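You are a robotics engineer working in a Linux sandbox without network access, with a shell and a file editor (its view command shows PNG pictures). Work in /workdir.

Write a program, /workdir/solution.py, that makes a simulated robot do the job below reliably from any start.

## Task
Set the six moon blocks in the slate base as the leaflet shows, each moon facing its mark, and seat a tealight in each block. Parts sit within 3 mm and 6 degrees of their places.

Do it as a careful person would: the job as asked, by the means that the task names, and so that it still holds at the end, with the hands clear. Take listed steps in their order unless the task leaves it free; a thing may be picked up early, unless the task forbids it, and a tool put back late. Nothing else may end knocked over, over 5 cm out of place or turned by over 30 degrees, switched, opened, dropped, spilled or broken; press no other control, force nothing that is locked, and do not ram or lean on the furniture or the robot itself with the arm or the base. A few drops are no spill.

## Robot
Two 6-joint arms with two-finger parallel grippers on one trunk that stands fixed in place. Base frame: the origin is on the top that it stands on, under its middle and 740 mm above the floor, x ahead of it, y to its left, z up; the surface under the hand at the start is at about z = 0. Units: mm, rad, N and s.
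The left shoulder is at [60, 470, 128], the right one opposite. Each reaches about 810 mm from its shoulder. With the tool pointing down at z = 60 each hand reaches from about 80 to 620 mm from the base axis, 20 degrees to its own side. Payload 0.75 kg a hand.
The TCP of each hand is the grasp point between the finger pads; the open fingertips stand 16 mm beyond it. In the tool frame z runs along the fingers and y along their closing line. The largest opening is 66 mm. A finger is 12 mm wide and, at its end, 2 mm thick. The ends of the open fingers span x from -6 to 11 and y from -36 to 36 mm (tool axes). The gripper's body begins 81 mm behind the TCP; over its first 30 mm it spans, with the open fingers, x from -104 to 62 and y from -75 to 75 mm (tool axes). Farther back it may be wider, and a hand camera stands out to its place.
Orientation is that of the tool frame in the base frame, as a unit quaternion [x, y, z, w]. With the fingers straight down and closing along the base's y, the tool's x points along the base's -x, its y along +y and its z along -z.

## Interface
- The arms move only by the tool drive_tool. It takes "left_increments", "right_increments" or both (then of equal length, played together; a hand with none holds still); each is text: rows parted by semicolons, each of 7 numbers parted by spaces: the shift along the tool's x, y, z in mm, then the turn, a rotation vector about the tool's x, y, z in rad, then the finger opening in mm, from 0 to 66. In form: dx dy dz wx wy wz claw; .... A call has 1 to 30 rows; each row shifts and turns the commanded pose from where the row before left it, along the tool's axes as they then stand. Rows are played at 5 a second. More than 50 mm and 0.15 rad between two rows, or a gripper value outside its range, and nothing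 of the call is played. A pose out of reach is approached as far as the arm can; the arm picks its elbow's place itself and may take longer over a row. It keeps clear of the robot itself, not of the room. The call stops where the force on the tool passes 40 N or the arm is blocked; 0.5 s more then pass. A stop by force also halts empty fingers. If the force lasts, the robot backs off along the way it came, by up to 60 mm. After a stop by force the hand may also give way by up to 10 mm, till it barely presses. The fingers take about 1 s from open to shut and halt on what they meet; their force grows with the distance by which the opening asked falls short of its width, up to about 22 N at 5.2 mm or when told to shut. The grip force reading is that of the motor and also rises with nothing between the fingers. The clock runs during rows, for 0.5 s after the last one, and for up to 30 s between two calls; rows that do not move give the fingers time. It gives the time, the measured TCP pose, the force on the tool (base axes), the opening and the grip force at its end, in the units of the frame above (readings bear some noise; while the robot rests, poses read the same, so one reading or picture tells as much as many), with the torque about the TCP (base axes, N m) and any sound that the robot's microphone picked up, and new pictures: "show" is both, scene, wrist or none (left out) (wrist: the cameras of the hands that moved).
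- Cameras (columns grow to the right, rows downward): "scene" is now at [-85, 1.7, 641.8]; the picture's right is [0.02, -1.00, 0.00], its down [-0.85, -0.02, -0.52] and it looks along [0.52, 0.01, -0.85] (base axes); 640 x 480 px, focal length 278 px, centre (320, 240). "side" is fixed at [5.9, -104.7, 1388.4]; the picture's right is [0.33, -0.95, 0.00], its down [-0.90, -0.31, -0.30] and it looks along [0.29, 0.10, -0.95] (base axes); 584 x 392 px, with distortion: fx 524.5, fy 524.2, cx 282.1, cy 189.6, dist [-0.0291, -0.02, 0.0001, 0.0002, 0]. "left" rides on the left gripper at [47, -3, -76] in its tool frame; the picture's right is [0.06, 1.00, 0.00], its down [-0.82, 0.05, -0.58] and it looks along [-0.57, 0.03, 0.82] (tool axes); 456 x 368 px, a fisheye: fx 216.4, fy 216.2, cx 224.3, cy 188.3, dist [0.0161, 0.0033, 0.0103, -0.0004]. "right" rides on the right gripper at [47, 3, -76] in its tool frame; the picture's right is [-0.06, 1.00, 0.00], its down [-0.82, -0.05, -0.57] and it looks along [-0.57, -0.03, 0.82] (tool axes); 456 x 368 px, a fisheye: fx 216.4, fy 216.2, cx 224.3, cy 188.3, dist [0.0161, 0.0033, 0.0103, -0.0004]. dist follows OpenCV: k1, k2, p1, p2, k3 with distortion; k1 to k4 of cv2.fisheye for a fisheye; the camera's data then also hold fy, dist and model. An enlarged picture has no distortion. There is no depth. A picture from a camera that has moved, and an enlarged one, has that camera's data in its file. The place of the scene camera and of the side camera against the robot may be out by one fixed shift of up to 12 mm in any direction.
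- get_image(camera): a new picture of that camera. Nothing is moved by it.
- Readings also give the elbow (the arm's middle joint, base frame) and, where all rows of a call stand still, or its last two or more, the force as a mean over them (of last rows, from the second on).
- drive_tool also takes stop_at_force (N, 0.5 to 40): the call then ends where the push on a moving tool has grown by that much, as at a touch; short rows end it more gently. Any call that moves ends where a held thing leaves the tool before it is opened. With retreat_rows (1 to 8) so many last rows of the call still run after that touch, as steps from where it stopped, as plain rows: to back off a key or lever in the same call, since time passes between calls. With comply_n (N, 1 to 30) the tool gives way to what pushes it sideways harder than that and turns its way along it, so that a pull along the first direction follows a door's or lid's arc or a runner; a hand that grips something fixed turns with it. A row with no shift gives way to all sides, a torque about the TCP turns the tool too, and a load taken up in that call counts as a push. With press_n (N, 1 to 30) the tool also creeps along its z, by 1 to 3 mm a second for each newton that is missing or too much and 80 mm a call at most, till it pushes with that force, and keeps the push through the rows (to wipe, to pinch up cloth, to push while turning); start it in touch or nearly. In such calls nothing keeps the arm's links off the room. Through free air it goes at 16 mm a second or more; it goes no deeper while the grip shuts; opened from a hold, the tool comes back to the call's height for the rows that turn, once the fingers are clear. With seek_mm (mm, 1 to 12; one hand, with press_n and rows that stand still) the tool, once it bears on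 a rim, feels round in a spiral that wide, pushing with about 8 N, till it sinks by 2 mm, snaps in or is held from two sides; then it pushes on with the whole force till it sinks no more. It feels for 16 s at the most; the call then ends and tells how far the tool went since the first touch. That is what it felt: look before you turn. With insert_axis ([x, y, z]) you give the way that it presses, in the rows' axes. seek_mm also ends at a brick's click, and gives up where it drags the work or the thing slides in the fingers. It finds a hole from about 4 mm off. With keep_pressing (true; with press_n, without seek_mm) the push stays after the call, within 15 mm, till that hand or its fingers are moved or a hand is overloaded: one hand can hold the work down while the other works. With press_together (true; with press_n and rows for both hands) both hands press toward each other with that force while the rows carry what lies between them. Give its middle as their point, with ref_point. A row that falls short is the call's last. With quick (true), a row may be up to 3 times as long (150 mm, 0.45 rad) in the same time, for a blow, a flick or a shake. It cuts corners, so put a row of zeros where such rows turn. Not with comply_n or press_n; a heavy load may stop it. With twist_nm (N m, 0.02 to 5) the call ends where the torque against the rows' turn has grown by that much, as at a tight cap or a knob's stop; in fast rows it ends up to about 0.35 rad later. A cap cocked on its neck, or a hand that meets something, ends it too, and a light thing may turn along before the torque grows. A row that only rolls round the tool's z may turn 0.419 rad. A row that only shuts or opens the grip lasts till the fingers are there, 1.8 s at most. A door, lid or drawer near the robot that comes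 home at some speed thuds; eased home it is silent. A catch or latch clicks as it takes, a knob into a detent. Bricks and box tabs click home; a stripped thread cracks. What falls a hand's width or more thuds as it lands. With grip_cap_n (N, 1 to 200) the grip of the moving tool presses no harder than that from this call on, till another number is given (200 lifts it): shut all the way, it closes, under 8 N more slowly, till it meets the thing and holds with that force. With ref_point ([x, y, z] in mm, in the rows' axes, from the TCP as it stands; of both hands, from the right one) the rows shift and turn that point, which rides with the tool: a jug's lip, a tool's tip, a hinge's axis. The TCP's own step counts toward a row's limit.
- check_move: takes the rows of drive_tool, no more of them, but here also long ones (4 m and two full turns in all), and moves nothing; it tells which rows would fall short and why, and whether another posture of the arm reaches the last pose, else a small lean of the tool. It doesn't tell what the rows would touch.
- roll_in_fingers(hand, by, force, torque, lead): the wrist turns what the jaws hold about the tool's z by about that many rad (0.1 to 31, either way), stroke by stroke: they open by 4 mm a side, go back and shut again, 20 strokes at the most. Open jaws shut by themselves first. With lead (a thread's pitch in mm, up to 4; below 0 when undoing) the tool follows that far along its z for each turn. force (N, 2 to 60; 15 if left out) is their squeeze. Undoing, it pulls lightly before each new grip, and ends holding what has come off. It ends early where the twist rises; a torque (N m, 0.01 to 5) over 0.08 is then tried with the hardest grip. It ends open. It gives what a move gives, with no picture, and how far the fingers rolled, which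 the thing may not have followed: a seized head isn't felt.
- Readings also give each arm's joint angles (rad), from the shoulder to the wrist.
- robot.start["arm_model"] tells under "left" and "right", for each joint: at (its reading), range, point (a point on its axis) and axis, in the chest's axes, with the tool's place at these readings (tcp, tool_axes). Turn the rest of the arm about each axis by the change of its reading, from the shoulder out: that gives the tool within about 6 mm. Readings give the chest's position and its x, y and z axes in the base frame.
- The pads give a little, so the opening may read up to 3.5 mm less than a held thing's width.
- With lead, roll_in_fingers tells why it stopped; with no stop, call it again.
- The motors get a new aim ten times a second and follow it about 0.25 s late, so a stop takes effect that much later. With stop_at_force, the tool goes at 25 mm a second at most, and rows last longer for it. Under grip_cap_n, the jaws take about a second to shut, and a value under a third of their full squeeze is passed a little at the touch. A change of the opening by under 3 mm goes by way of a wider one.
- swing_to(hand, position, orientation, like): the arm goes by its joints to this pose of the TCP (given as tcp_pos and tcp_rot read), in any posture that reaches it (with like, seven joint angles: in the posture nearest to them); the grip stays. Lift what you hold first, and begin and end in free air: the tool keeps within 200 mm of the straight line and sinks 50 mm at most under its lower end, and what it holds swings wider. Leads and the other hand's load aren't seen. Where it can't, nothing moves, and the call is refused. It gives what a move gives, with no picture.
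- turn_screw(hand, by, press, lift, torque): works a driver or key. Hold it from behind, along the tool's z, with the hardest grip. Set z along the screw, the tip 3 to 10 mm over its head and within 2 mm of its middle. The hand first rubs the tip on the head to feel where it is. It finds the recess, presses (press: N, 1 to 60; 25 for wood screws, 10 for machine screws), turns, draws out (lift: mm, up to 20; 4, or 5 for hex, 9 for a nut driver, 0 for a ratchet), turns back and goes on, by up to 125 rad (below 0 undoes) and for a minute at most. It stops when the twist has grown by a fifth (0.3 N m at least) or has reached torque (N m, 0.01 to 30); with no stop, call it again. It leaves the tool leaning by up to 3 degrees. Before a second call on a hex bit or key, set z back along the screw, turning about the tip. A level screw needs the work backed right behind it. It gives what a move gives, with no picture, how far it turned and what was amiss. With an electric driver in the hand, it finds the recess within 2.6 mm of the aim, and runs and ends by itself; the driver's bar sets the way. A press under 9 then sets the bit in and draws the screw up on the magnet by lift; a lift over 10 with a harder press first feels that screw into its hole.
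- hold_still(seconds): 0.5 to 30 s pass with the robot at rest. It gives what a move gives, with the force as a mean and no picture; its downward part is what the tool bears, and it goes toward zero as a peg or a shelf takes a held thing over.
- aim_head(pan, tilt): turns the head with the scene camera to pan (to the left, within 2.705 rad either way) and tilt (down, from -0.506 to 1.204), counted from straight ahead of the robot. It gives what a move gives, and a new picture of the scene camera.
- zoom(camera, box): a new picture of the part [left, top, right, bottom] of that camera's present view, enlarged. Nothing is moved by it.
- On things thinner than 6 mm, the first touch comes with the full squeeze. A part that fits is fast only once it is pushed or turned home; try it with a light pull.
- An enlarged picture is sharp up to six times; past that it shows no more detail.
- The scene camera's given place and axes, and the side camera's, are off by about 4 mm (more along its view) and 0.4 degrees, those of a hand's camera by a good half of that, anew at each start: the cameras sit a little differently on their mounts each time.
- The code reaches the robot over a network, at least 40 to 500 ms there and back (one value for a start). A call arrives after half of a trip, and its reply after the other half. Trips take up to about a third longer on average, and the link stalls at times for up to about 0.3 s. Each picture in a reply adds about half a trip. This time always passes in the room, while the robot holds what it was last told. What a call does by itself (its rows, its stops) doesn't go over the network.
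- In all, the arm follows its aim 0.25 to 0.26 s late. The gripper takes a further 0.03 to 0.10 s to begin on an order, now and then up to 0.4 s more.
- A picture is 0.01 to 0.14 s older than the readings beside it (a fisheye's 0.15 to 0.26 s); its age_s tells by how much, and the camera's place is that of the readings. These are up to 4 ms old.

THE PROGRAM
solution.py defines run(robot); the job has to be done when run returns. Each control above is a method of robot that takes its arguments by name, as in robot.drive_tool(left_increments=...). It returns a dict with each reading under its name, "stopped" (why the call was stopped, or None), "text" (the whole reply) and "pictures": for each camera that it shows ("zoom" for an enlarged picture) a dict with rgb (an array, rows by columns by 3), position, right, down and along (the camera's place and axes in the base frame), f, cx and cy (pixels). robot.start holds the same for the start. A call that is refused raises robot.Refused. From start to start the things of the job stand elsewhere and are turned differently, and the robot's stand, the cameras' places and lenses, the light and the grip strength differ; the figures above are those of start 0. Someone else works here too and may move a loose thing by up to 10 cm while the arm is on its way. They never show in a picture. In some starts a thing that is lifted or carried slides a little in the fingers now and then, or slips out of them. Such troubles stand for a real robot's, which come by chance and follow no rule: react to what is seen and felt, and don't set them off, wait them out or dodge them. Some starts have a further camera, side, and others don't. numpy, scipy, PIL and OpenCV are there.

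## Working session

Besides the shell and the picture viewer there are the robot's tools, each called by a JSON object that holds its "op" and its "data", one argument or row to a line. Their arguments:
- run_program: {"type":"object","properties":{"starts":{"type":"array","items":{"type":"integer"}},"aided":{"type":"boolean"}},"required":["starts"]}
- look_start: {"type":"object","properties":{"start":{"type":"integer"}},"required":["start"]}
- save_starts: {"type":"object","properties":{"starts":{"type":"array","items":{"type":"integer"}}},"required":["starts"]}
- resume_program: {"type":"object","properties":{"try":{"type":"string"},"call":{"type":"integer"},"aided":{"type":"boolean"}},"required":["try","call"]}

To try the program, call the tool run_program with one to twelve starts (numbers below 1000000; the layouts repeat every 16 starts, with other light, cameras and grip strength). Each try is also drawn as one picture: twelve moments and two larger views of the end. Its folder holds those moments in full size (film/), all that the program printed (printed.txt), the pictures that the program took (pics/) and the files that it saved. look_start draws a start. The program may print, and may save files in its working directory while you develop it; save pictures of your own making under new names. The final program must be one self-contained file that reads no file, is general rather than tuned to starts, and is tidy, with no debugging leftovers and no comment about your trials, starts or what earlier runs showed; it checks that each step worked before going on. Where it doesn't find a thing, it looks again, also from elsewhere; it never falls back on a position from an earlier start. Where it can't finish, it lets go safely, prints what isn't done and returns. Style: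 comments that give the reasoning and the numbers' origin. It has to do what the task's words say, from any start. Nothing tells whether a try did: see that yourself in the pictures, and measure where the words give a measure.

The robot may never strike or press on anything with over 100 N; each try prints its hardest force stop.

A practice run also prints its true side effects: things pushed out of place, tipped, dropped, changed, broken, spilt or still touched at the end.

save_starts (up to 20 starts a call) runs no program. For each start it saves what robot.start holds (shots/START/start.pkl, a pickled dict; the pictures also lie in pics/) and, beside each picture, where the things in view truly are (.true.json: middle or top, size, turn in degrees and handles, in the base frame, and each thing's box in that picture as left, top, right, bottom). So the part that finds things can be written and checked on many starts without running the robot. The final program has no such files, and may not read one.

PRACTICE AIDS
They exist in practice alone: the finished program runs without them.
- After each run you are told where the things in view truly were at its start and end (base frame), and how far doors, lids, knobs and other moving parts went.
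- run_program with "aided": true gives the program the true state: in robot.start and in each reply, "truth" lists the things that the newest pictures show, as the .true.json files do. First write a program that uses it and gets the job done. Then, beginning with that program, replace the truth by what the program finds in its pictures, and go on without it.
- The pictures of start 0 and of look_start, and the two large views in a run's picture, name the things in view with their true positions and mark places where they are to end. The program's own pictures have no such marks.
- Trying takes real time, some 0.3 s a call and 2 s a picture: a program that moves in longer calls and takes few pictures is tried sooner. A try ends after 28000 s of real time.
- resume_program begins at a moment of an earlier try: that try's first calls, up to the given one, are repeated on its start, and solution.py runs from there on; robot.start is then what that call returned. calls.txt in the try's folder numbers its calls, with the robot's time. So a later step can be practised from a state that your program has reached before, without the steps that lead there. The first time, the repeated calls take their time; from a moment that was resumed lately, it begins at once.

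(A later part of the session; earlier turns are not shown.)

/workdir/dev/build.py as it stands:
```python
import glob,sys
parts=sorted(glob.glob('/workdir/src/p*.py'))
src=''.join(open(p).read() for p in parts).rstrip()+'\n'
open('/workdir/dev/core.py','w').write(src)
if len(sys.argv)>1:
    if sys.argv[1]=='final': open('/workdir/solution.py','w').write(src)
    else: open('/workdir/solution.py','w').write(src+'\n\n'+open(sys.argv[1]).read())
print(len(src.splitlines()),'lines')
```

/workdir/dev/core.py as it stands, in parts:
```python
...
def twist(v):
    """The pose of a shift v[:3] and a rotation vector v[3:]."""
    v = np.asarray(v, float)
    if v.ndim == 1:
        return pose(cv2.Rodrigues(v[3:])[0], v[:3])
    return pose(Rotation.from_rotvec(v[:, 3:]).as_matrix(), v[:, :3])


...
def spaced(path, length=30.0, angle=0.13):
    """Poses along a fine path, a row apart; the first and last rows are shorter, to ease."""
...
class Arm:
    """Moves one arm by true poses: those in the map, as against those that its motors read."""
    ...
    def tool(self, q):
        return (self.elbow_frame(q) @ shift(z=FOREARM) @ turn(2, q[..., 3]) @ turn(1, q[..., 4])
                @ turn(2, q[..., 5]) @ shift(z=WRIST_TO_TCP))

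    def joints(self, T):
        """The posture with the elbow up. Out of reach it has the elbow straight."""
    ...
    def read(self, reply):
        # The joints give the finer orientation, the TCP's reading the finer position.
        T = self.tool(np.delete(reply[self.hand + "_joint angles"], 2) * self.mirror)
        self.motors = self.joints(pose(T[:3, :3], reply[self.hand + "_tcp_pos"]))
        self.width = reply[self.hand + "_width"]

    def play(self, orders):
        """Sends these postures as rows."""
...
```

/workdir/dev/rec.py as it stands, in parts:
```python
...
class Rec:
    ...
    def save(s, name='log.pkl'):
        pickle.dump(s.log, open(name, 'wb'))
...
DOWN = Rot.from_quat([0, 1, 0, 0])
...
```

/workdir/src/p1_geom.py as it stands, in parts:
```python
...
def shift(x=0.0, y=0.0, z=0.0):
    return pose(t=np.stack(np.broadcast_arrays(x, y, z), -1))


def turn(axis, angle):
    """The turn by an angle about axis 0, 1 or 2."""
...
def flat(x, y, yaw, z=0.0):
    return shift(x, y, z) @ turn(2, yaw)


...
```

```bash
cd /workdir/runs/007_start0; cut -c1-260 printed.txt | head -100
```

```text
[]
mount [-6.38  0.49  1.38] [0.1  0.08 0.3 ] {(0, 0): np.int64(35), (0, 1): np.int64(37)} {(0, 0): 37, (0, 1): 37}
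  L1 t26.4 l at [333. 258. 164.] dT [-4.53  0.41  0.09 -4.19  1.09  1.76] sd [0.3 0.4 0.2] sup 398/406  
  L2 t30.1 l at [335. 128. 162.] dT [-0.8   1.69 -1.08 -0.22  0.2  -0.07] sd [0.4 0.3 0.4] sup 532/550  
mount [-3.9  -1.44 -0.43] [0.1  0.08 0.29] {(0, 0): np.int64(37), (0, 1): np.int64(37)} {(0, 0): 37, (0, 1): 37}
  L3 t40.1 r at [ 347. -192.  161.] dT [ 5.81  0.04 -2.14 -1.29 -2.23  1.55] sd [0.4 0.6 0.5] sup 395/422  
  L4 t43.8 r at [347. -75. 137.] dT [ 1.12  1.51  2.41  0.31 -0.01 -0.  ] sd [0.2 0.3 0.3] sup 606/654  
plan thin crescent block direct 0.6 best 0.6 left final tilt 16
  L5 t56.1 l at [147. -80.  93.] dT [ 2.83  3.59  1.37 -0.16  0.5  -0.02] sd [0.7 0.8 0.3] sup 107/112 ('tgt 0.96', array([-0.13, -0.04, -0.  ])) 
  L6 t58.5 l at [142. -82.  71.] dT [ 0.39  0.42 -0.03  0.   -0.08 -0.04] sd [0.7 0.7 0.3] sup 103/112 ('tgt 0.92', array([-0.02, -0.01, -0.  ])) 
     line_up off 1.83 [ 1.81  0.04 33.71] [0.04 0.02 0.17] leads [[-3.0, -0.0, -21.0, -16.0, 4.0, 2.0], [-13.0, 4.0, -1.0, 1.0, 8.0, 3.0]]
  L7 t60.8 l at [141. -82.  71.] dT [ 0.15 -0.16  0.09  0.    0.06  0.03] sd [0.7 0.7 0.3] sup 103/112 ('tgt 0.92', array([ 0., -0.,  0.])) 
     line_up off 0.48 [ 0.3   0.35 33.08] [0.15 0.03 0.06] leads [[-4.0, -2.0, -21.0, -16.0, 3.0, 3.0], [-13.0, 4.0, -1.0, 1.0, 8.0, 3.0]]
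    gripped w 51.2 grip err [ 1.13  0.5   0.1  -0.1   0.09  0.05]
  L8 t70.2 l at [433. 202.  77.] dT [-1.64  3.13 -0.45 -0.44 -0.15  0.12] sd [0.1 0.3 0.2] sup 474/488 ('tgt 0.96', array([-0.14, -0.08,  0.02])) ('held 0.96', array([-0.96,  0.1 , -0.  , -0.07, -0.07,  0.11]))
  L9 t72.7 l at [439. 210.  63.] dT [ 0.03  0.19 -0.48  0.02  0.1  -0.05] sd [0.2 0.3 0.2] sup 498/516 ('tgt 0.96', array([-0.14,  0.08, -0.01])) ('held 0.95', array([-0.01,  0.  , -0.02,  0.  ,  0.03,  0.01]))
     line_up off 1.44 [ 1.2  -0.28 17.98] [-0.11 -0.12 -0.37] leads [[-4.0, -18.0, -21.0, -1.0, -6.0, 3.0], [-1.0, 5.0, 8.0, 4.0, 5.0, -8.0]]
  L10 t75.8 l at [438. 210.  60.] dT [-0.04 -0.03 -0.15 -0.04 -0.01 -0.18] sd [0.2 0.4 0.2] sup 495/511 ('tgt 0.96', array([-0.08, -0.04, -0.  ])) ('held 0.96', array([ 0.01, -0.  , -0.02,  0.01, -0.05, -0.01]))
     line_up off 0.64 [ 0.34  0.11 14.83] [ 0.13 -0.26 -0.46] leads [[-2.0, -18.0, -21.0, -1.0, -2.0, -7.0], [-1.0, 5.0, 7.0, 0.0, 5.0, -8.0]]
  L11 t78.9 l at [441. 207.  66.] dT [0.06 0.08 0.43 0.04 0.04 0.19] sd [0.2 0.3 0.2] sup 507/525 ('tgt 0.96', array([ 0.1 , -0.04,  0.02])) ('held 0.95', array([-0.  ,  0.  ,  0.03,  0.01,  0.02,  0.03]))
     line_up off 5.25 [ 3.7  -3.52 19.93] [-0.48 -0.59 -0.24] leads [[-2.0, -18.0, -7.0, 3.0, -2.0, -7.0], [0.0, 5.0, 7.0, 0.0, 4.0, -8.0]]
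  L12 t81.6 l at [438. 209.  61.] dT [-0.08 -0.34 -0.07 -0.02 -0.03 -0.12] sd [0.2 0.4 0.2] sup 491/506 ('tgt 0.96', array([-0.08,  0.04, -0.02])) ('held 0.96', array([ 0.  ,  0.  , -0.02, -0.  ,  0.02, -0.02]))
     line_up off 1.17 [-0.36 -0.83 15.73] [-0.06  0.11  0.45] leads [[-2.0, -19.0, -7.0, 3.0, -1.0, -1.0], [1.0, 5.0, 8.0, 1.0, 4.0, -8.0]]
  L13 t84.6 l at [436. 209.  62.] dT [ 0.28  0.2   0.05 -0.07 -0.1   0.16] sd [0.2 0.4 0.2] sup 489/509 ('tgt 0.95', array([ 0.02,  0.02, -0.  ])) ('held 0.96', array([-0.  ,  0.01,  0.  ,  0.01, -0.01, -0.03]))
     line_up off 1.82 [-1.64 -0.25 16.03] [0.02 0.28 0.31] leads [[-2.0, -19.0, -7.0, 3.0, -1.0, -1.0], [4.0, 5.0, 8.0, -0.0, 0.0, 4.0]]
  L14 t87.5 l at [438. 210.  62.] dT [-0.38 -0.03 -0.16  0.06  0.03 -0.07] sd [0.2 0.3 0.2] sup 501/519 ('tgt 0.95', array([-0.  , -0.01,  0.01])) ('held 0.96', array([ 0.  , -0.  , -0.  , -0.  , -0.01,  0.02]))
     line_up off 0.89 [ 0.54 -0.64 16.36] [-0.14  0.01 -0.08] leads [[-2.0, -19.0, -6.0, 3.0, -0.0, -1.0], [3.0, 4.0, 8.0, 3.0, 0.0, -1.0]]
  L15 t90.5 l at [437. 210.  50.] dT [ 0.36  0.02 -0.26  0.03  0.09 -0.03] sd [0.2 0.4 0.2] sup 482/499 ('tgt 0.95', array([-0.06, -0.02,  0.01])) ('held 0.97', array([-0.  ,  0.  ,  0.02, -0.01, -0.08, -0.06]))
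     entered off 0.56 [-0.24  0.49  4.43] [-0.05 -0.16  0.01] leads [[-2.0, -19.0, -6.0, 3.0, -0.0, -1.0], [3.0, 4.0, 8.0, 3.0, 0.0, -1.0]]
plan wide crescent block direct 1.1 best 1.1 left final tilt 23
  L16 t105.7 l at [481. 336. 102.] dT [ 1.12 -2.36 -0.73  0.47  0.41 -0.23] sd [0.2 0.4 0.2] sup 222/230 ('tgt 1.00', array([-0.26,  0.28, -0.12])) 
  L17 t108.1 l at [479. 329.  79.] dT [ 0.07  0.06 -0.19  0.03  0.19  0.15] sd [0.2 0.3 0.2] sup 197/200 ('tgt 1.00', array([ 0.01,  0.25, -0.09])) 
     line_up off 5.54 [-1.17 -5.33 35.99] [-0.37  0.4  -0.55] leads [[-3.0, 2.0, -18.0, 3.0, -11.0, -16.0], [-4.0, 4.0, 16.0, 21.0, 10.0, -1.0]]
  L18 t110.6 l at [478. 334.  74.] dT [-0.37 -0.4   0.23 -0.03  0.02 -0.01] sd [0.1 0.2 0.1] sup 203/212 ('tgt 1.00', array([ 0.05, -0.32,  0.02])) 
     line_up off 2.32 [-2.06 -0.83 31.39] [ 0.08  0.14 -0.24] leads [[-3.0, 2.0, -18.0, 3.0, -4.0, -13.0], [-0.0, 4.0, 6.0, 19.0, 10.0, -1.0]]
  L19 t113.1 l at [482. 332.  80.] dT [ 0.19  0.19 -0.04 -0.05  0.02 -0.1 ] sd [0.1 0.3 0.1] sup 190/195 ('tgt 1.00', array([-0.03,  0.1 ,  0.01])) 
     line_up off 2.78 [ 1.8  -2.1  36.98] [-0.16 -0.1   0.06] leads [[-3.0, 1.0, -6.0, 8.0, -4.0, -13.0], [2.0, 4.0, 6.0, 19.0, 2.0, -4.0]]
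  L20 t115.5 l at [482. 334.  78.] dT [ 0.26 -0.2  -0.04 -0.01 -0.05 -0.03] sd [0.1 0.3 0.1] sup 194/202 ('tgt 1.00', array([ 0.04, -0.11,  0.03])) 
     line_up off 1.64 [ 1.54 -0.44 34.85] [ 0.01 -0.27 -0.08] leads [[-3.0, -1.0, -6.0, 8.0, -3.0, -14.0], [2.0, 4.0, 11.0, 17.0, 2.0, -4.0]]
  L21 t118.1 l at [478. 335.  74.] dT [-0.4  -0.36 -0.1  -0.09  0.03 -0.03] sd [0.1 0.3 0.1] sup 204/218 ('tgt 1.00', array([ 0.05, -0.19,  0.02])) 
     line_up off 1.88 [-1.85  0.23 31.63] [-0.07  0.45  0.04] leads [[-3.0, -1.0, -6.0, 15.0, -3.0, -14.0], [2.0, 4.0, 4.0, 17.0, 4.0, -10.0]]
  L22 t120.5 l at [480. 335.  75.] dT [ 0.12 -0.19 -0.01 -0.12 -0.04 -0.04] sd [0.2 0.3 0.2] sup 201/216 ('tgt 1.00', array([ 0.02, -0.34,  0.04])) 
     line_up off 1.60 [-0.92  1.21 32.7 ] [0.29 0.26 0.34] leads [[-2.0, -4.0, -6.0, 15.0, -3.0, -7.0], [2.0, 4.0, 4.0, 14.0, 4.0, -10.0]]
    gripped w 51.2 grip err [ 2.92  0.06  0.51 -0.02  0.46  0.1 ]
  L23 t129.9 l at [438. 147.  89.] dT [ 0.15  2.41  0.05  0.24  0.1  -0.08] sd [0.1 0.1 0.2] sup 351/368 ('tgt 0.95', array([0.5 , 0.06, 0.07])) ('held 0.94', array([-0.67,  0.14,  0.23,  0.11,  0.21, -0.1 ]))
  L24 t132.5 l at [437. 147.  69.] dT [ 0.01  0.15  0.08  0.02  0.1  -0.  ] sd [0.1 0.1 0.2] sup 349/371 ('tgt 0.93', array([-0.09, -0.04, -0.01])) ('held 0.92', array([-0.01, -0.02, -0.  , -0.05, -0.02,  0.01]))
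     line_up off 0.76 [ 0.35  0.63 16.71] [ 0.27  0.01 -0.07] leads [[-0.0, -4.0, -6.0, -5.0, -9.0, -11.0], [2.0, 2.0, 17.0, 12.0, 4.0, 5.0]]
  L25 t135.2 l at [436. 148.  67.] dT [-0.18 -0.08  0.08 -0.14 -0.06  0.06] sd [0.1 0.1 0.2] sup 346/365 ('tgt 0.95', array([0.03, 0.02, 0.  ])) ('held 0.91', array([-0.02, -0.  ,  0.02, -0.06, -0.01,  0.02]))
     line_up off 1.60 [-0.73  1.39 14.74] [ 0.34  0.05 -0.05] leads [[-0.0, -4.0, -6.0, -11.0, -15.0, -11.0], [2.0, 2.0, 17.0, 12.0, 4.0, 9.0]]
  L26 t138.0 l at [439. 145.  69.] dT [ 0.1   0.22 -0.12  0.05  0.02 -0.04] sd [0.1 0.1 0.2] sup 341/362 ('tgt 0.95', array([-0.03,  0.09, -0.01])) ('held 0.91', array([-0.03,  0.02,  0.  ,  0.08,  0.08, -0.08]))
     line_up off 3.10 [ 2.57 -1.67 16.61] [-0.43 -0.47  0.05] leads [[-0.0, -4.0, -7.0, -4.0, -15.0, -11.0], [1.0, 2.0, 17.0, 12.0, 4.0, -2.0]]
  L27 t140.9 l at [434. 150.  63.] dT [-0.04 -0.28  0.17 -0.22 -0.05  0.13] sd [0.1 0.1 0.1] sup 348/370 ('tgt 0.94', array([ 0.03, -0.21, -0.09])) ('held 0.91', array([ 0.02, -0.02,  0.01, -0.07, -0.12,  0.06]))
     line_up off 4.78 [-2.78  3.85 10.77] [ 0.54  0.07 -0.05] leads [[-1.0, -6.0, -7.0, -4.0, -15.0, -10.0], [1.0, 2.0, 6.0, 5.0, 6.0, -2.0]]
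  L28 t143.6 l at [437. 146.  70.] dT [-0.1  -0.09  0.04  0.08 -0.03 -0.02] sd [0.1 0.1 0.2] sup 345/363 ('tgt 0.97', array([-0.09,  0.02,  0.02])) ('held 0.92', array([ 0.02,  0.01, -0.02,  0.06,  0.05, -0.  ]))
     line_up off 0.35 [-0.06 -0.13 17.88] [0.08 0.52 0.33] leads [[-1.0, -6.0, -0.0, -5.0, -15.0, 2.0], [1.0, 2.0, 6.0, 5.0, -4.0, -2.0]]
  L29 t146.7 l at [440. 144.  60.] dT [ 0.08  0.13 -0.   -0.16  0.04  0.19] sd [0.1 0.1 0.1] sup 352/380 ('tgt 0.95', array([ 0.09, -0.2 , -0.07])) ('held 0.91', array([-0.04, -0.01, -0.01,  0.05,  0.1 ,  0.02]))
     entered off 4.54 [ 3.82 -1.75  7.66] [-0.46 -0.87  0.55] leads [[-1.0, -6.0, -0.0, -5.0, -15.0, 2.0], [1.0, 2.0, 6.0, 5.0, -4.0, -2.0]]
plan tealight direct 1.4 best 1.4 left final tilt 8
  L30 t166.2 l at [530. 195.  76.] dT [ 4.7   2.2  -0.79  0.6   0.18  0.1 ] sd [0.2 0.2 0.2] sup 273/338 ('tgt 0.97', array([ 0.61, -0.57, -0.  ])) 
  L31 t169.2 l at [519. 186.  45.] dT [ 0.22 -0.23  0.39  0.12  0.13  0.09] sd [0.1 0.1 0.2] sup 256/304 ('tgt 0.97', array([-0.13, -0.29,  0.  ])) 
     line_up off 9.62 [-4.32 -8.47 18.39] [ 0.09 -0.17 -1.04] leads [[-4.0, 1.0, -5.0, -6.0, -4.0, -20.0], [1.0, 8.0, 11.0, 4.0, 9.0, 3.0]]
  L32 t171.8 l at [523. 194.  41.] dT [-0.11  0.19 -0.44 -0.08  0.03 -0.04] sd [0.2 0.2 0.2] sup 234/271 ('tgt 1.00', array([0.27, 0.08, 0.  ])) 
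     line_up off 0.67 [-0.62 -0.21 15.  ] [-0.1   0.51  0.04] leads [[-4.0, 1.0, -5.0, -0.0, -8.0, -20.0], [-1.0, 8.0, 16.0, 4.0, 9.0, -1.0]]
    gripped w 36.9 grip err [ 1.17  0.01 -4.07  0.02  0.22  0.74]
  L33 t186.8 l at [437. 209. 100.] dT [ 4.67 -3.8   2.3  -1.65 -0.62 -0.65] sd [0.2 0.2 0.2] sup 204/315 ('tgt 0.54', array([ 0.02,  1.15, -0.01])) ('held 0.82', array([ 0.07, -0.13, -0.26, -0.42,  2.26, -0.05]))
  L34 t189.5 l at [437. 211.  77.] dT [-0.3   0.14 -0.89  0.07  0.29  0.02] sd [0.1 0.1 0.2] sup 195/275 ('tgt 0.69', array([1.35, 0.42, 0.05])) ('held 0.92', array([ 0.31,  0.19, -1.12,  0.02,  2.18,  0.01]))
     line_up off 2.31 [-2.31 -0.05 11.8 ] [-1.84  0.67 -0.15] leads [[-4.0, -14.0, -5.0, 1.0, -3.0, -2.0], [-1.0, -4.0, 10.0, 4.0, 9.0, -3.0]]
  L35 t192.4 l at [438. 211.  85.] dT [-0.03 -0.71 -0.32 -0.93  0.3  -0.09] sd [0.1 0.2 0.2] sup 204/297 ('tgt 0.72', array([ 0.24, -0.04,  0.02])) ('held 0.92', array([ 0.11,  0.04, -0.38, -0.02,  0.81,  0.  ]))
     line_up off 0.93 [-0.93 -0.1  18.95] [-1.42  1.19  0.2 ] leads [[-7.0, -14.0, -6.0, 1.0, -3.0, -4.0], [-1.0, 1.0, 10.0, 12.0, 4.0, -3.0]]
  L36 t195.1 l at [440. 210.  84.] dT [ 0.53 -0.12 -0.31  0.05 -0.3   0.18] sd [0.1 0.2 0.2] sup 206/293 ('tgt 0.72', array([ 0.13, -0.15,  0.  ])) ('held 0.95', array([ 0.03,  0.04, -0.06,  0.21,  0.03,  0.01]))
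     line_up off 0.73 [ 0.42 -0.6  17.73] [ 0.29 -0.55 -0.29] leads [[-5.0, -14.0, -6.0, 1.0, -2.0, -3.0], [-1.0, 4.0, 11.0, 8.0, 4.0, -3.0]]
  L37 t198.1 l at [438. 210.  83.] dT [-0.63  1.13 -1.06  0.67  0.98  0.02] sd [0.1 0.3 0.3] sup 207/282 ('tgt 0.98', array([-0.27,  0.17,  0.1 ])) ('held 0.95', array([ 0.  , -0.01, -0.06, -0.07,  0.23, -0.  ]))
     line_up off 1.91 [-1.86 -0.43 17.46] [-1.3  -0.56 -0.24] leads [[-5.0, -14.0, -6.0, 3.0, -2.0, -3.0], [1.0, 7.0, 7.0, 8.0, 5.0, -4.0]]
  L38 t200.9 l at [440. 210.  82.] dT [ 0.29 -0.97  1.34 -0.65 -0.68 -0.04] sd [0.1 0.2 0.2] sup 208/296 ('tgt 0.74', array([ 0.12, -0.25, -0.01])) ('held 1.00', array([ 0.  ,  0.02,  0.05,  0.15, -0.15,  0.01]))
     line_up off 1.15 [ 1.15  0.05 14.41] [0.94 0.16 0.18] leads [[-3.0, -14.0, -8.0, 3.0, -2.0, 4.0], [1.0, 8.0, 7.0, 3.0, 10.0, -4.0]]
  L39 t203.8 l at [440. 210.  81.] dT [-0.17  0.81 -1.29  0.51  0.73  0.02] sd [0.1 0.2 0.2] sup 220/290 ('tgt 0.98', array([-0.08,  0.17,  0.08])) ('held 0.92', array([-0.03,  0.01,  0.06,  0.17, -0.13,  0.01]))
     line_up off 0.42 [-0.38 -0.18 15.83] [-0.59 -0.41  0.14] leads [[-3.0, -19.0, -8.0, 5.0, -4.0, 4.0], [-0.0, 8.0, 10.0, 3.0, 10.0, -3.0]]
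  L40 t207.0 l at [439. 209.  71.] dT [-0.09  0.3  -0.08  0.06 -0.    0.14] sd [0.1 0.2 0.2] sup 192/252 ('tgt 0.93', array([-0.18,  0.21,  0.  ])) ('held 0.97', array([ 0.51, -0.05, -0.19,  0.15, -2.3 ,  0.  ]))
     entered off 1.67 [-0.   -1.67  4.72] [ 1.96 -0.31  0.05] leads [[-3.0, -19.0, -8.0, 5.0, -4.0, 4.0], [-0.0, 8.0, 10.0, 3.0, 10.0, -3.0]]
plan tealight direct 1.3 best 1.3 left final tilt 0
  L41 t225.7 l at [297. 179.  69.] dT [ 3.56  2.33 -0.2  -0.46  0.03  0.05] sd [1.5 2.6 3. ] sup 31/71 ('tgt -1.00', array([0., 0., 0.])) 
Traceback (most recent call last):
  File "solution.py", line 1184, in run
    try: go(rb)
         ~~^^^^
  File "solution.py", line 1208, in go
    h.pick(th,G); rel=inv(b.T)@end
    ~~~~~~^^^^^^
  File "solution.py", line 1059, in pick
    self.line_up(thing, lambda: thing.T @ grasp, (depth + 35, depth + 10), 1.2)
    ~~~~~~~~~~~~^^^^^^^^^^^^^^^^^^^^^^^^^^^^^^^^^^^^^^^^^^^^^^^^^^^^^^^^^^^^^^^
  File "solution.py", line 1037, in line_up
    self.look(target)
    ~~~~~~~~~^^^^^^^^
  File "solution.py", line 1022, in look
    raise Trouble(f"the {target.shape.name} is no longer where it was")
```

View /workdir/runs/007_start0/film.png

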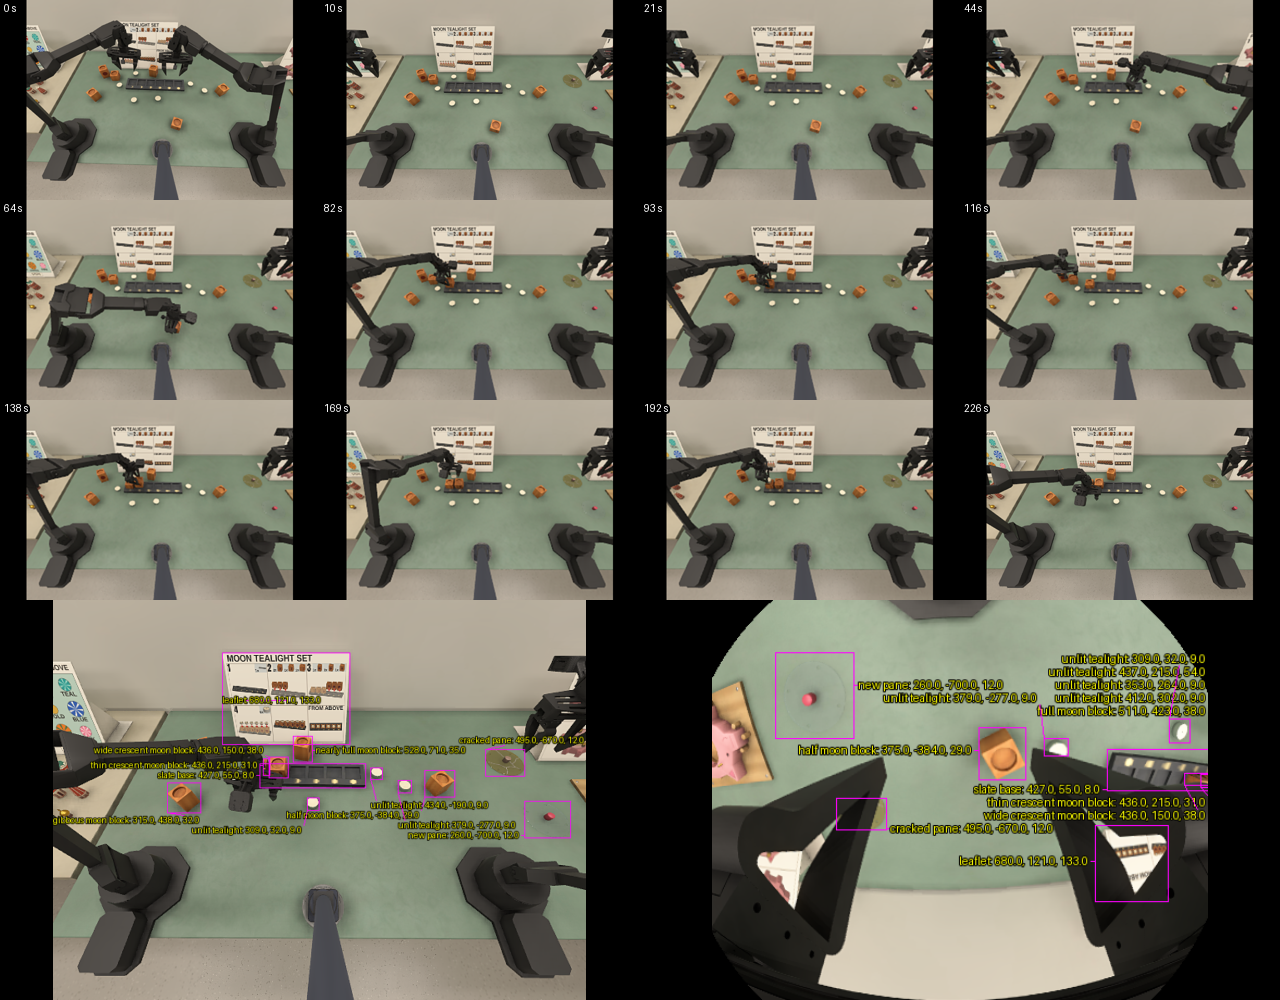

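```bash
cd /workdir; cat > dev/an9.py <<'E'
import sys,pickle; sys.path.insert(0,'/workdir/dev')
from core import *
np.set_printoptions(precision=1,suppress=True,linewidth=200,formatter={'float':lambda v:'%6.1f'%v})
L=pickle.load(open(sys.argv[1],'rb'))
class R: start=L[0][2]
h=sys.argv[2]; a=Arm(R,h); aim=a.tool(a.motors); q0=a.motors; c0=q0
for n,k,o in L[1:]:
    if n=='drive_tool' and h+'_increments' in k:
        rows=np.array([[float(v) for v in r.split()] for r in k[h+'_increments'].split(';')])
        for r in rows: aim=aim@twist(r[:6])
        a.read(o); c=a.joints(aim)
        print('%6.1f'%o['clock'],'n%2d'%len(rows),'dc',np.clip((c-c0)*1e3,-999,999),'dq',np.clip((a.motors-q0)*1e3,-999,999),'lead',(c-a.motors)*1e3,'F',np.array(o[h+'_contact_force']))
        q0,c0=a.motors,c
E
python3 dev/an9.py runs/007_start0/log.pkl left
```

```text
   4.0 n16 dc [ 734.9 -685.8  427.2    6.0  240.2  732.4] dq [ 747.1 -686.8  432.7   -7.0  229.0  742.1] lead [ -12.1    1.0   -5.5   13.0   11.2   -9.6] F [   5.9   -0.6    4.5]
  26.4 n15 dc [-669.5  452.2   33.6    8.7 -494.8 -146.9] dq [-682.7  451.2   27.9   21.0 -475.1 -158.7] lead [   1.0    2.0    0.1    0.7   -8.6    2.1] F [  -4.4    4.1   -1.4]
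  30.1 n10 dc [-192.9  284.0 -377.2  -86.7   85.6   43.2] dq [-194.1  280.8 -370.8  -80.0   73.9   40.9] lead [   2.2    5.2   -6.2   -6.0    3.1    4.5] F [  -4.6    7.1   -3.2]
  35.9 n19 dc [ 908.6 -744.4  350.7   -3.2  376.8  151.7] dq [ 924.2 -739.1  349.9  -20.9  372.1  172.2] lead [ -13.3   -0.1   -5.4   11.7    7.8  -16.0] F [   4.7   -0.9    3.6]
  56.1 n29 dc [-999.0  999.0 -547.7 -132.4 -728.7  496.0] dq [-999.0  999.0 -532.3 -105.4 -727.9  478.0] lead [  -1.1    7.2  -20.7  -15.3    6.9    2.0] F [  -1.6   10.3   -0.1]
  58.5 n 6 dc [  -9.6   21.5   48.1  -38.7  -57.2   27.0] dq [  -7.7   24.3   28.4  -37.6  -53.8   25.9] lead [  -3.0    4.5   -1.0  -16.4    3.5    3.1] F [   0.9   -0.7    3.0]
  60.8 n 6 dc [  -3.4   -6.1    1.9   -0.0   -0.8   -1.5] dq [  -2.4    0.0    1.5   -0.1   -0.6   -1.1] lead [  -4.0   -1.7   -0.6  -16.3    3.3    2.7] F [  -0.1    1.0    0.2]
  63.7 n 8 dc [  -0.5   45.9   47.4   -9.7  -88.6   18.1] dq [  -0.5   39.7   43.9  -11.6  -82.3   18.8] lead [  -3.9    4.6    2.9  -14.3   -3.0    2.0] F [   0.8    0.2    3.4]
  65.3 n 4 dc [   0.0    0.0    0.0    0.0    0.0    0.0] dq [  -1.1    1.6   -0.5   -0.1   -4.5   -2.1] lead [  -2.9    3.0    3.3  -14.2    1.5    4.1] F [   1.3   -4.9    7.3]
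  70.2 n21 dc [ 892.3 -299.1  330.0 -122.9  106.3  659.0] dq [ 888.5 -277.9  328.9 -135.7  102.5  661.3] lead [   0.9  -18.2    4.5   -1.3    5.3    1.8] F [   7.9   -4.0   -3.0]
  72.7 n 6 dc [  15.7   32.2   45.5    3.1  -67.6   20.4] dq [  17.6    8.6   42.0   -2.6  -56.6   30.7] lead [  -1.0    5.3    8.0    4.4   -5.7   -8.5] F [   0.7   -0.1    3.8]
  75.8 n 6 dc [  -4.1    0.0    6.8    0.7   -6.2    4.2] dq [  -3.2    2.3    7.6    4.9  -10.1    2.3] lead [  -2.0    3.0    7.2    0.1   -1.9   -6.7] F [  -1.4    0.9    0.9]
  78.9 n 6 dc [   1.8  -22.4  -29.0   -4.5   11.6   -6.9] dq [  -0.2   -1.9  -15.2   -7.0    5.4   -6.8] lead [   0.1  -17.5   -6.6    2.6    4.3   -6.7] F [  -0.9    0.1   -5.2]
  81.6 n 6 dc [   1.6   -0.9   28.4    0.7   -7.7   -3.7] dq [   0.5    0.4   13.8    2.2   -2.5   -9.3] lead [   1.2  -18.8    8.0    1.2   -0.9   -1.2] F [   7.9   -4.3   -2.1]
  84.6 n 6 dc [   1.6    0.0  -15.1    0.9    7.3    1.4] dq [  -1.2   -1.6    0.2    2.4    6.3   -3.4] lead [   4.0  -17.2   -7.3   -0.3    0.1    3.6] F [  -0.6    1.3   -5.3]
  87.5 n 6 dc [   1.6   24.3   -2.7    0.7   -2.8    7.3] dq [   2.8    2.8   -4.0   -2.3   -2.5   12.2] lead [   2.8    4.3   -6.1    2.6   -0.3   -1.2] F [  -6.6    2.7   -1.0]
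  90.5 n 8 dc [  -5.3   18.9   33.9   -4.8  -36.8   10.5] dq [  -1.2   13.8   23.4   -4.4  -38.8   11.3] lead [  -1.3    9.5    4.4    2.2    1.7   -2.1] F [   1.0   -1.6    2.9]
  93.1 n 6 dc [  -1.1    5.2   -0.0   -1.8   -9.1    3.8] dq [  -1.0    8.2   -0.9    1.1   -0.9   -0.7] lead [  -1.5    6.4    5.3   -0.7   -6.4    2.3] F [  -1.2    0.1    2.6]
  94.7 n 4 dc [   0.0    0.0    0.0    0.0    0.0    0.0] dq [  -0.1    0.1    1.2   -1.4   -1.2    2.5] lead [  -1.4    6.3    4.2    0.6   -5.2   -0.2] F [  -1.3    1.3    1.4]
  97.2 n 9 dc [  -0.0  -90.6  -74.9   25.8  129.7  -45.7] dq [   1.0  -65.6  -66.1   25.9  123.0  -46.1] lead [  -2.4  -18.6   -4.7    0.6    1.4    0.2] F [  -0.4   -0.3   -5.3]
 101.6 n18 dc [ 534.3 -774.9  121.1  283.6  757.5 -999.0] dq [ 544.1 -795.0  134.3  266.5  748.8 -999.0] lead [ -12.2    1.6  -17.9   17.7   10.1  -16.3] F [   0.4    0.7   -4.9]
 105.7 n17 dc [-425.7  618.7  140.6  270.0 -999.0 -672.5] dq [-435.4  617.6  113.8  280.6 -999.0 -683.8] lead [  -2.6    2.7    9.0    7.1   -3.0   -5.0] F [   0.3    0.0    3.4]
 108.1 n 6 dc [  -7.6   38.1   44.3   27.9  -85.0  -23.5] dq [  -6.1   36.7   37.6   13.5  -77.5  -12.9] lead [  -4.0    4.1   15.7   21.5  -10.5  -15.6] F [   0.6   -0.5    3.1]
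 110.6 n 6 dc [   8.1    0.5    9.2   18.1  -12.0  -15.0] dq [   4.4    0.2   19.3   20.7  -19.0  -17.8] lead [  -0.2    4.4    5.6   19.0   -3.6  -12.8] F [  -0.6    1.1    0.4]
 113.1 n 6 dc [   3.5   -3.5  -31.7  -18.8   19.9   13.9] dq [   1.2   -0.3  -20.4   -7.6   14.4    5.6] lead [   2.1    1.1   -5.7    7.8    1.9   -4.4] F [  -3.7    0.6    0.0]
 115.5 n 6 dc [   2.7   -0.5   23.2   15.2  -14.4   -8.7] dq [   3.1    1.4    6.8    5.6   -9.5    0.5] lead [   1.7   -0.8   10.7   17.5   -3.0  -13.7] F [   2.8   -1.1    2.7]
 118.1 n 6 dc [   0.0   -0.9    3.4  -12.8    6.8   10.1] dq [   1.7   -0.3   10.0  -10.6   -0.7    6.3] lead [  -0.1   -1.4    4.1   15.3    4.5   -9.9] F [   1.9   -1.1    0.1]
 120.5 n 6 dc [  -3.0   -1.9  -13.8    8.5   -0.0   -7.6] dq [  -0.7    0.4   -3.9    9.6    4.7  -10.2] lead [  -2.4   -3.7   -5.8   14.2   -0.2   -7.3] F [  -4.9    1.9   -2.1]
 123.4 n 8 dc [   4.5   71.6   50.4   38.4 -109.9  -45.8] dq [   0.2   63.2   33.5   40.4 -104.7  -42.4] lead [   1.9    4.7   11.2   12.2   -5.4  -10.7] F [   0.6   -1.1    2.4]
 125.0 n 4 dc [   0.0    0.0    0.0    0.0    0.0    0.0] dq [   1.7    0.6    2.5    4.2   -5.0   -8.5] lead [   0.2    4.1    8.7    8.0   -0.4   -2.2] F [   1.8   -1.2    3.3]
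 129.9 n21 dc [-196.5  145.5 -404.1 -746.5  430.4  999.0] dq [-195.8  147.7 -409.0 -738.4  433.7  999.0] lead [  -0.5    2.0   13.6   -0.1   -3.7    1.7] F [   0.6   -0.6    3.1]
 132.5 n 6 dc [   3.1   17.0   52.5  -38.9  -70.1   50.2] dq [   1.1   16.8   49.0  -34.2  -64.3   47.0] lead [   1.6    2.2   17.2   -4.9   -9.4    4.8] F [   1.7   -0.9    2.3]
 135.2 n 6 dc [  -0.0    0.0    4.6   -6.8   -5.9    4.8] dq [   0.7    1.4    4.4   -0.7   -0.6    1.0] lead [   0.8    0.9   17.4  -11.0  -14.8    8.7] F [   2.5   -1.5    1.5]
 138.0 n 6 dc [   1.3    0.0  -26.1   -5.8    0.0    2.6] dq [   1.1   -0.3   -1.4  -13.4  -13.5   13.0] lead [   1.0    1.2   -7.3   -3.5   -1.3   -1.7] F [  -5.3    3.4   -1.1]
 140.9 n 6 dc [  -2.0   -6.0   27.1   21.3   14.5  -15.5] dq [   0.1    1.0   13.4   13.2    7.6   -7.3] lead [  -1.2   -5.9    6.4    4.6    5.7   -9.8] F [   3.5   -1.8   -0.1]
 143.6 n 6 dc [  -0.0   10.0  -33.5  -12.9   11.6   -3.6] dq [   0.3    1.8  -26.7   -2.9   21.7  -15.6] lead [  -1.5    2.4   -0.3   -5.4   -4.4    2.1] F [  -6.1    4.5   -0.9]
 146.7 n 8 dc [  -0.4   18.5   32.4  -13.7  -56.7   27.7] dq [  -0.3   12.5   21.4  -17.0  -54.7   25.5] lead [  -1.5    8.4   10.7   -2.1   -6.4    4.3] F [   0.9    0.4    5.9]
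 149.7 n 7 dc [   2.9    6.2    1.9   -7.1    5.1    5.8] dq [   2.1    1.2    0.6   -8.1   -1.4   10.0] lead [  -0.6   13.3   12.0   -1.0    0.0    0.1] F [  -0.7    1.4    8.9]
 151.3 n 4 dc [   0.0    0.0    0.0    0.0    0.0    0.0] dq [   0.0    7.5    1.6   -0.1   -0.1    2.1] lead [  -0.7    5.8   10.4   -1.0    0.1   -2.0] F [   0.5   -0.3    2.6]
 153.7 n 9 dc [  -0.0  -75.2  -73.6   45.3  109.7  -62.9] dq [   1.5  -45.8  -61.6   43.6  113.0  -63.4] lead [  -2.1  -23.6   -1.6    0.8   -3.3   -1.5] F [  -0.1   -0.3   -4.7]
 158.3 n20 dc [ 608.9 -856.8  208.9  422.9  823.1 -999.0] dq [ 624.9 -881.9  223.2  404.6  810.9 -999.0] lead [ -18.1    1.5  -15.9   19.0    9.0  -19.9] F [   0.4    0.2   -4.4]
 162.4 n16 dc [-330.0  621.3 -178.1   33.3 -527.4  999.0] dq [-340.0  615.7 -187.5   42.1 -513.2  999.0] lead [  -8.1    7.1   -6.5   10.3   -5.2   -0.9] F [  -7.2    2.5   -2.2]
 166.2 n16 dc [-259.8  466.4 -358.1   28.5 -157.4  999.0] dq [-264.0  465.0 -359.3   35.0 -162.7  999.0] lead [  -3.9    8.5   -5.4    3.7    0.1    0.3] F [  -5.1    4.0    1.3]
 169.2 n 7 dc [ -11.3   22.8   85.5  -35.5  -65.4    6.9] dq [ -16.5   22.8   69.6  -25.9  -61.4    4.5] lead [   1.3    8.5   10.5   -5.8   -3.9    2.8] F [   2.3   -0.8    3.3]
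 171.8 n 6 dc [  19.2    0.0    2.6   -3.4   -0.8    2.2] dq [  21.2    8.6   -2.8   -9.2    3.3    6.2] lead [  -0.6   -0.0   15.8   -0.1   -8.0   -1.2] F [  -2.0    1.9    1.6]
 174.6 n 7 dc [  -4.6   25.9   23.7   12.1  -47.5  -24.6] dq [  -0.8   20.8   25.3    5.1  -48.2  -23.8] lead [  -4.4    5.1   14.2    7.0   -7.3   -2.0] F [   1.2   -0.6    3.2]
 176.4 n 4 dc [   0.0    0.0    0.0    0.0    0.0    0.0] dq [  -0.6    2.8    1.9    1.8   -5.6    5.5] lead [  -3.8    2.3   12.3    5.2   -1.6   -7.5] F [   2.5   -0.8    4.7]
 181.7 n23 dc [  -7.2 -204.9   43.0  -83.7  206.5 -999.0] dq [  -7.8 -178.6   41.1  -79.7  208.4 -999.0] lead [  -3.2  -24.0   14.1    1.2   -3.5   -0.7] F [   9.1   -4.3   -2.0]
 186.8 n22 dc [  -0.8 -102.6  172.8  -80.5  -53.1 -999.0] dq [  -0.4 -122.5  179.3  -80.2  -57.8 -999.0] lead [  -3.6   -4.1    7.6    0.9    1.2   -2.9] F [   4.9   -2.6    1.3]
 189.5 n 6 dc [ -12.1   -9.7   73.6   50.5  -83.3  -11.3] dq [ -11.8    0.4   71.3   47.0  -79.6  -11.9] lead [  -3.9  -14.2   10.0    4.4   -2.5   -2.3] F [   8.0   -4.3   -0.1]
 192.4 n 6 dc [ -14.0   14.8  -39.9   38.3   36.9  -33.2] dq [ -11.4   -0.8  -23.4   31.0   30.2  -31.3] lead [  -6.6    1.4   -6.5   11.7    4.2   -4.2] F [  -5.2    2.6   -2.4]
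 195.1 n 6 dc [ -14.7    2.9   21.0   34.8  -19.2  -23.6] dq [ -16.2    0.3    3.8   38.0  -13.1  -24.5] lead [  -5.1    4.1   10.7    8.5   -1.9   -3.2] F [   3.1   -1.1    1.9]
 198.1 n 6 dc [   9.8    3.4    0.8  -17.9    6.8    4.5] dq [   3.6    0.8    4.1  -12.1    0.2    5.6] lead [   1.1    6.7    7.3    2.6    4.7   -4.3] F [   1.3   -1.5    2.3]
 200.9 n 6 dc [  -9.9   19.1  -39.3   21.5   26.6  -13.9] dq [  -5.9   18.1  -23.5   21.1   21.4  -21.9] lead [  -2.9    7.7   -8.5    3.0    9.9    3.7] F [  -6.3    4.6   -1.3]
 203.8 n 6 dc [   8.6  -34.0   29.7  -14.1  -24.5    5.4] dq [   5.8   -7.3   11.5  -16.0  -11.1   11.7] lead [  -0.0  -19.0    9.7    4.9   -3.6   -2.6] F [   7.7   -5.0   -0.9]
 207.0 n 8 dc [  -4.3   51.8    6.4    2.7  -19.9    0.0] dq [  -3.0   23.1    4.2    0.1  -20.4   -3.1] lead [  -1.3    9.7   11.9    7.5   -3.0    0.5] F [  -2.6    1.7    4.3]
 209.9 n 7 dc [  20.6  -32.9   23.9  -40.0  -34.0   34.9] dq [  12.8  -14.4   23.6  -29.2  -31.2   28.2] lead [   6.4   -8.8   12.2   -3.3   -5.9    7.1] F [   7.5   -5.5    1.8]
 211.5 n 4 dc [   0.0    0.0    0.0    0.0    0.0    0.0] dq [   6.9    0.3   -1.6   -6.8    2.2   10.6] lead [  -0.5   -9.1   13.8    3.5   -8.0   -3.5] F [   6.0   -5.0    0.6]
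 213.9 n 9 dc [  -0.0  -62.7 -101.4    3.4  149.7   -4.1] dq [   2.2  -52.3  -89.5    2.9  141.9   -5.7] lead [  -2.7  -19.6    1.9    4.0   -0.2   -1.9] F [   2.7   -0.8   -3.5]
 218.2 n18 dc [ 630.2 -784.7  227.4   56.9  620.0  999.0] dq [ 642.1 -798.9  240.8   47.2  615.9  999.0] lead [ -14.6   -5.3  -11.5   13.8    3.9   -5.1] F [   0.4    0.3   -4.4]
 222.1 n16 dc [-565.0  392.6  144.0    5.7 -507.0  999.0] dq [-570.3  382.3  122.6   13.0 -499.9  999.0] lead [  -9.3    4.9    9.8    6.5   -3.2    0.6] F [   0.8    0.1    3.1]
 225.7 n15 dc [-406.2  279.2   13.5    3.7 -290.6  984.3] dq [-413.2  276.7   13.5   15.0 -288.1  976.8] lead [  -2.4    7.5    9.8   -4.8   -5.7    8.1] F [   0.3    0.8    2.3]
```

```bash
cd /workdir; cat > dev/x_fric.py <<'E'
import sys, time; sys.path.insert(0,'/workdir/dev')
from rec import Rec, compare
import notes, pickle; notes.G=globals(); note=notes.note
def run(robot):
    rb=Rec(robot); out={}
    a=Arm(rb,'left'); b=Arm(rb,'right')
    def goto(a,T,still=3,**k):
        q=a.joints(spaced(np.array([a.tool(a.order),T]),**k)); a.play(np.vstack([q]+[q[-1]]*still))
    goto(b,shift(270,-470,300)@DOWN)
    A=flat(400,200,-np.pi/2,150)@DOWN; B=flat(430,0,np.pi/2,150)@DOWN@turn(1,.5)
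    goto(a,A)
    c0=a.order.copy()
    for j in (4,3,0,2):
        rec=[]
        for d in list(range(0,30,2))+list(range(30,-10,-2))+[0]:
            c=c0.copy(); c[j]+=d/1000; a.play(np.array([c,c])); rec.append(np.r_[c,a.motors,rb.last['left_contact_force'],rb.last['left_moment']])
        out[j]=np.array(rec)
    rng=np.random.default_rng(0)
    for name,P in (('A',A),('B',B)):
        goto(a,P)
        for var in (0,1):
            rec=[]
            for i in range(7):
                G=twist(np.r_[rng.normal(0,1,2),0,0,0,0])@P@twist(np.r_[0,0,0,rng.normal(0,.004,3)])
                q=a.joints(G); sg=np.where(a.joints(shift(z=-10)@G)-q>-1e-4,1,-1)
                q0=a.joints(shift(z=20 if var==0 else 12)@G)-var*sg*np.array([12,20,20,25,25,25])/1000
                a.play(np.vstack([np.linspace(a.order,q0,3)[1:],[q0],q0+(q-q0)*np.array([.3,.6,.8,.92,1,1,1])[:,None]]))
                r=[q,a.motors]
                q2=a.joints(shift(z=-13)@G)
                a.play(q+(q2-q)*np.array([.3,.6,.85,1,1,1])[:,None]); r+=[q2,a.motors]; rec.append(r)
            out[name,var]=np.array(rec)
    pickle.dump(out,open('out.pkl','wb')); rb.save()
E
python3 dev/build.py dev/x_fric.py
```

```text
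1176 lines
```

{"op": "run_program", "data": {
  "starts": [0],
  "aided": true
}}

```text
start 0: the program ran to its end; ended at 286 s after 204 calls; force stops 0; side effects: none; picture: runs/008_start0/film.png
truly, at the start (base frame, mm): slate base middle [427.0, 55.0, 8.0], turned -91.0 degrees; thin crescent moon block middle [139.0, -78.0, 23.0], turned -108.0 degrees; wide crescent moon block middle [485.0, 343.0, 26.0], turned 5.0 degrees; half moon block middle [375.0, -384.0, 29.0], turned 30.0 degrees; gibbous moon block middle [315.0, 438.0, 32.0], turned 54.0 degrees; nearly full moon block middle [528.0, 71.0, 35.0], turned -15.0 degrees; full moon block middle [511.0, 423.0, 38.0], turned -64.0 degrees; unlit tealight middle [412.0, 302.0, 9.0], turned 89.0 degrees; unlit tealight middle [294.0, 184.0, 9.0], turned -78.0 degrees; unlit tealight middle [524.0, 203.0, 9.0], turned -52.0 degrees; unlit tealight middle [434.0, -190.0, 9.0], turned 124.0 degrees; unlit tealight middle [379.0, -277.0, 9.0], turned -166.0 degrees; unlit tealight middle [309.0, 32.0, 9.0], turned -36.0 degrees; leaflet middle [680.0, 121.0, 133.0], turned -90.0 degrees
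truly, at the end (base frame, mm): slate base middle [427.0, 55.0, 8.0], turned -91.0 degrees; thin crescent moon block middle [139.0, -78.0, 23.0], turned -108.0 degrees; wide crescent moon block middle [485.0, 343.0, 26.0], turned 5.0 degrees; half moon block middle [375.0, -384.0, 29.0], turned 30.0 degrees; gibbous moon block middle [315.0, 438.0, 32.0], turned 54.0 degrees; nearly full moon block middle [528.0, 71.0, 35.0], turned -15.0 degrees; full moon block middle [511.0, 423.0, 38.0], turned -64.0 degrees; unlit tealight middle [412.0, 302.0, 9.0], turned 89.0 degrees; unlit tealight middle [294.0, 184.0, 9.0], turned -78.0 degrees; unlit tealight middle [524.0, 203.0, 9.0], turned -52.0 degrees; unlit tealight middle [434.0, -190.0, 9.0], turned 124.0 degrees; unlit tealight middle [379.0, -277.0, 9.0], turned -166.0 degrees; unlit tealight middle [309.0, 32.0, 9.0], turned -36.0 degrees; leaflet middle [680.0, 121.0, 133.0], turned -90.0 degrees; new pane middle [260.0, -700.0, 12.0], turned -70.0 degrees; cracked pane middle [495.0, -670.0, 12.0], turned -90.0 degrees
```

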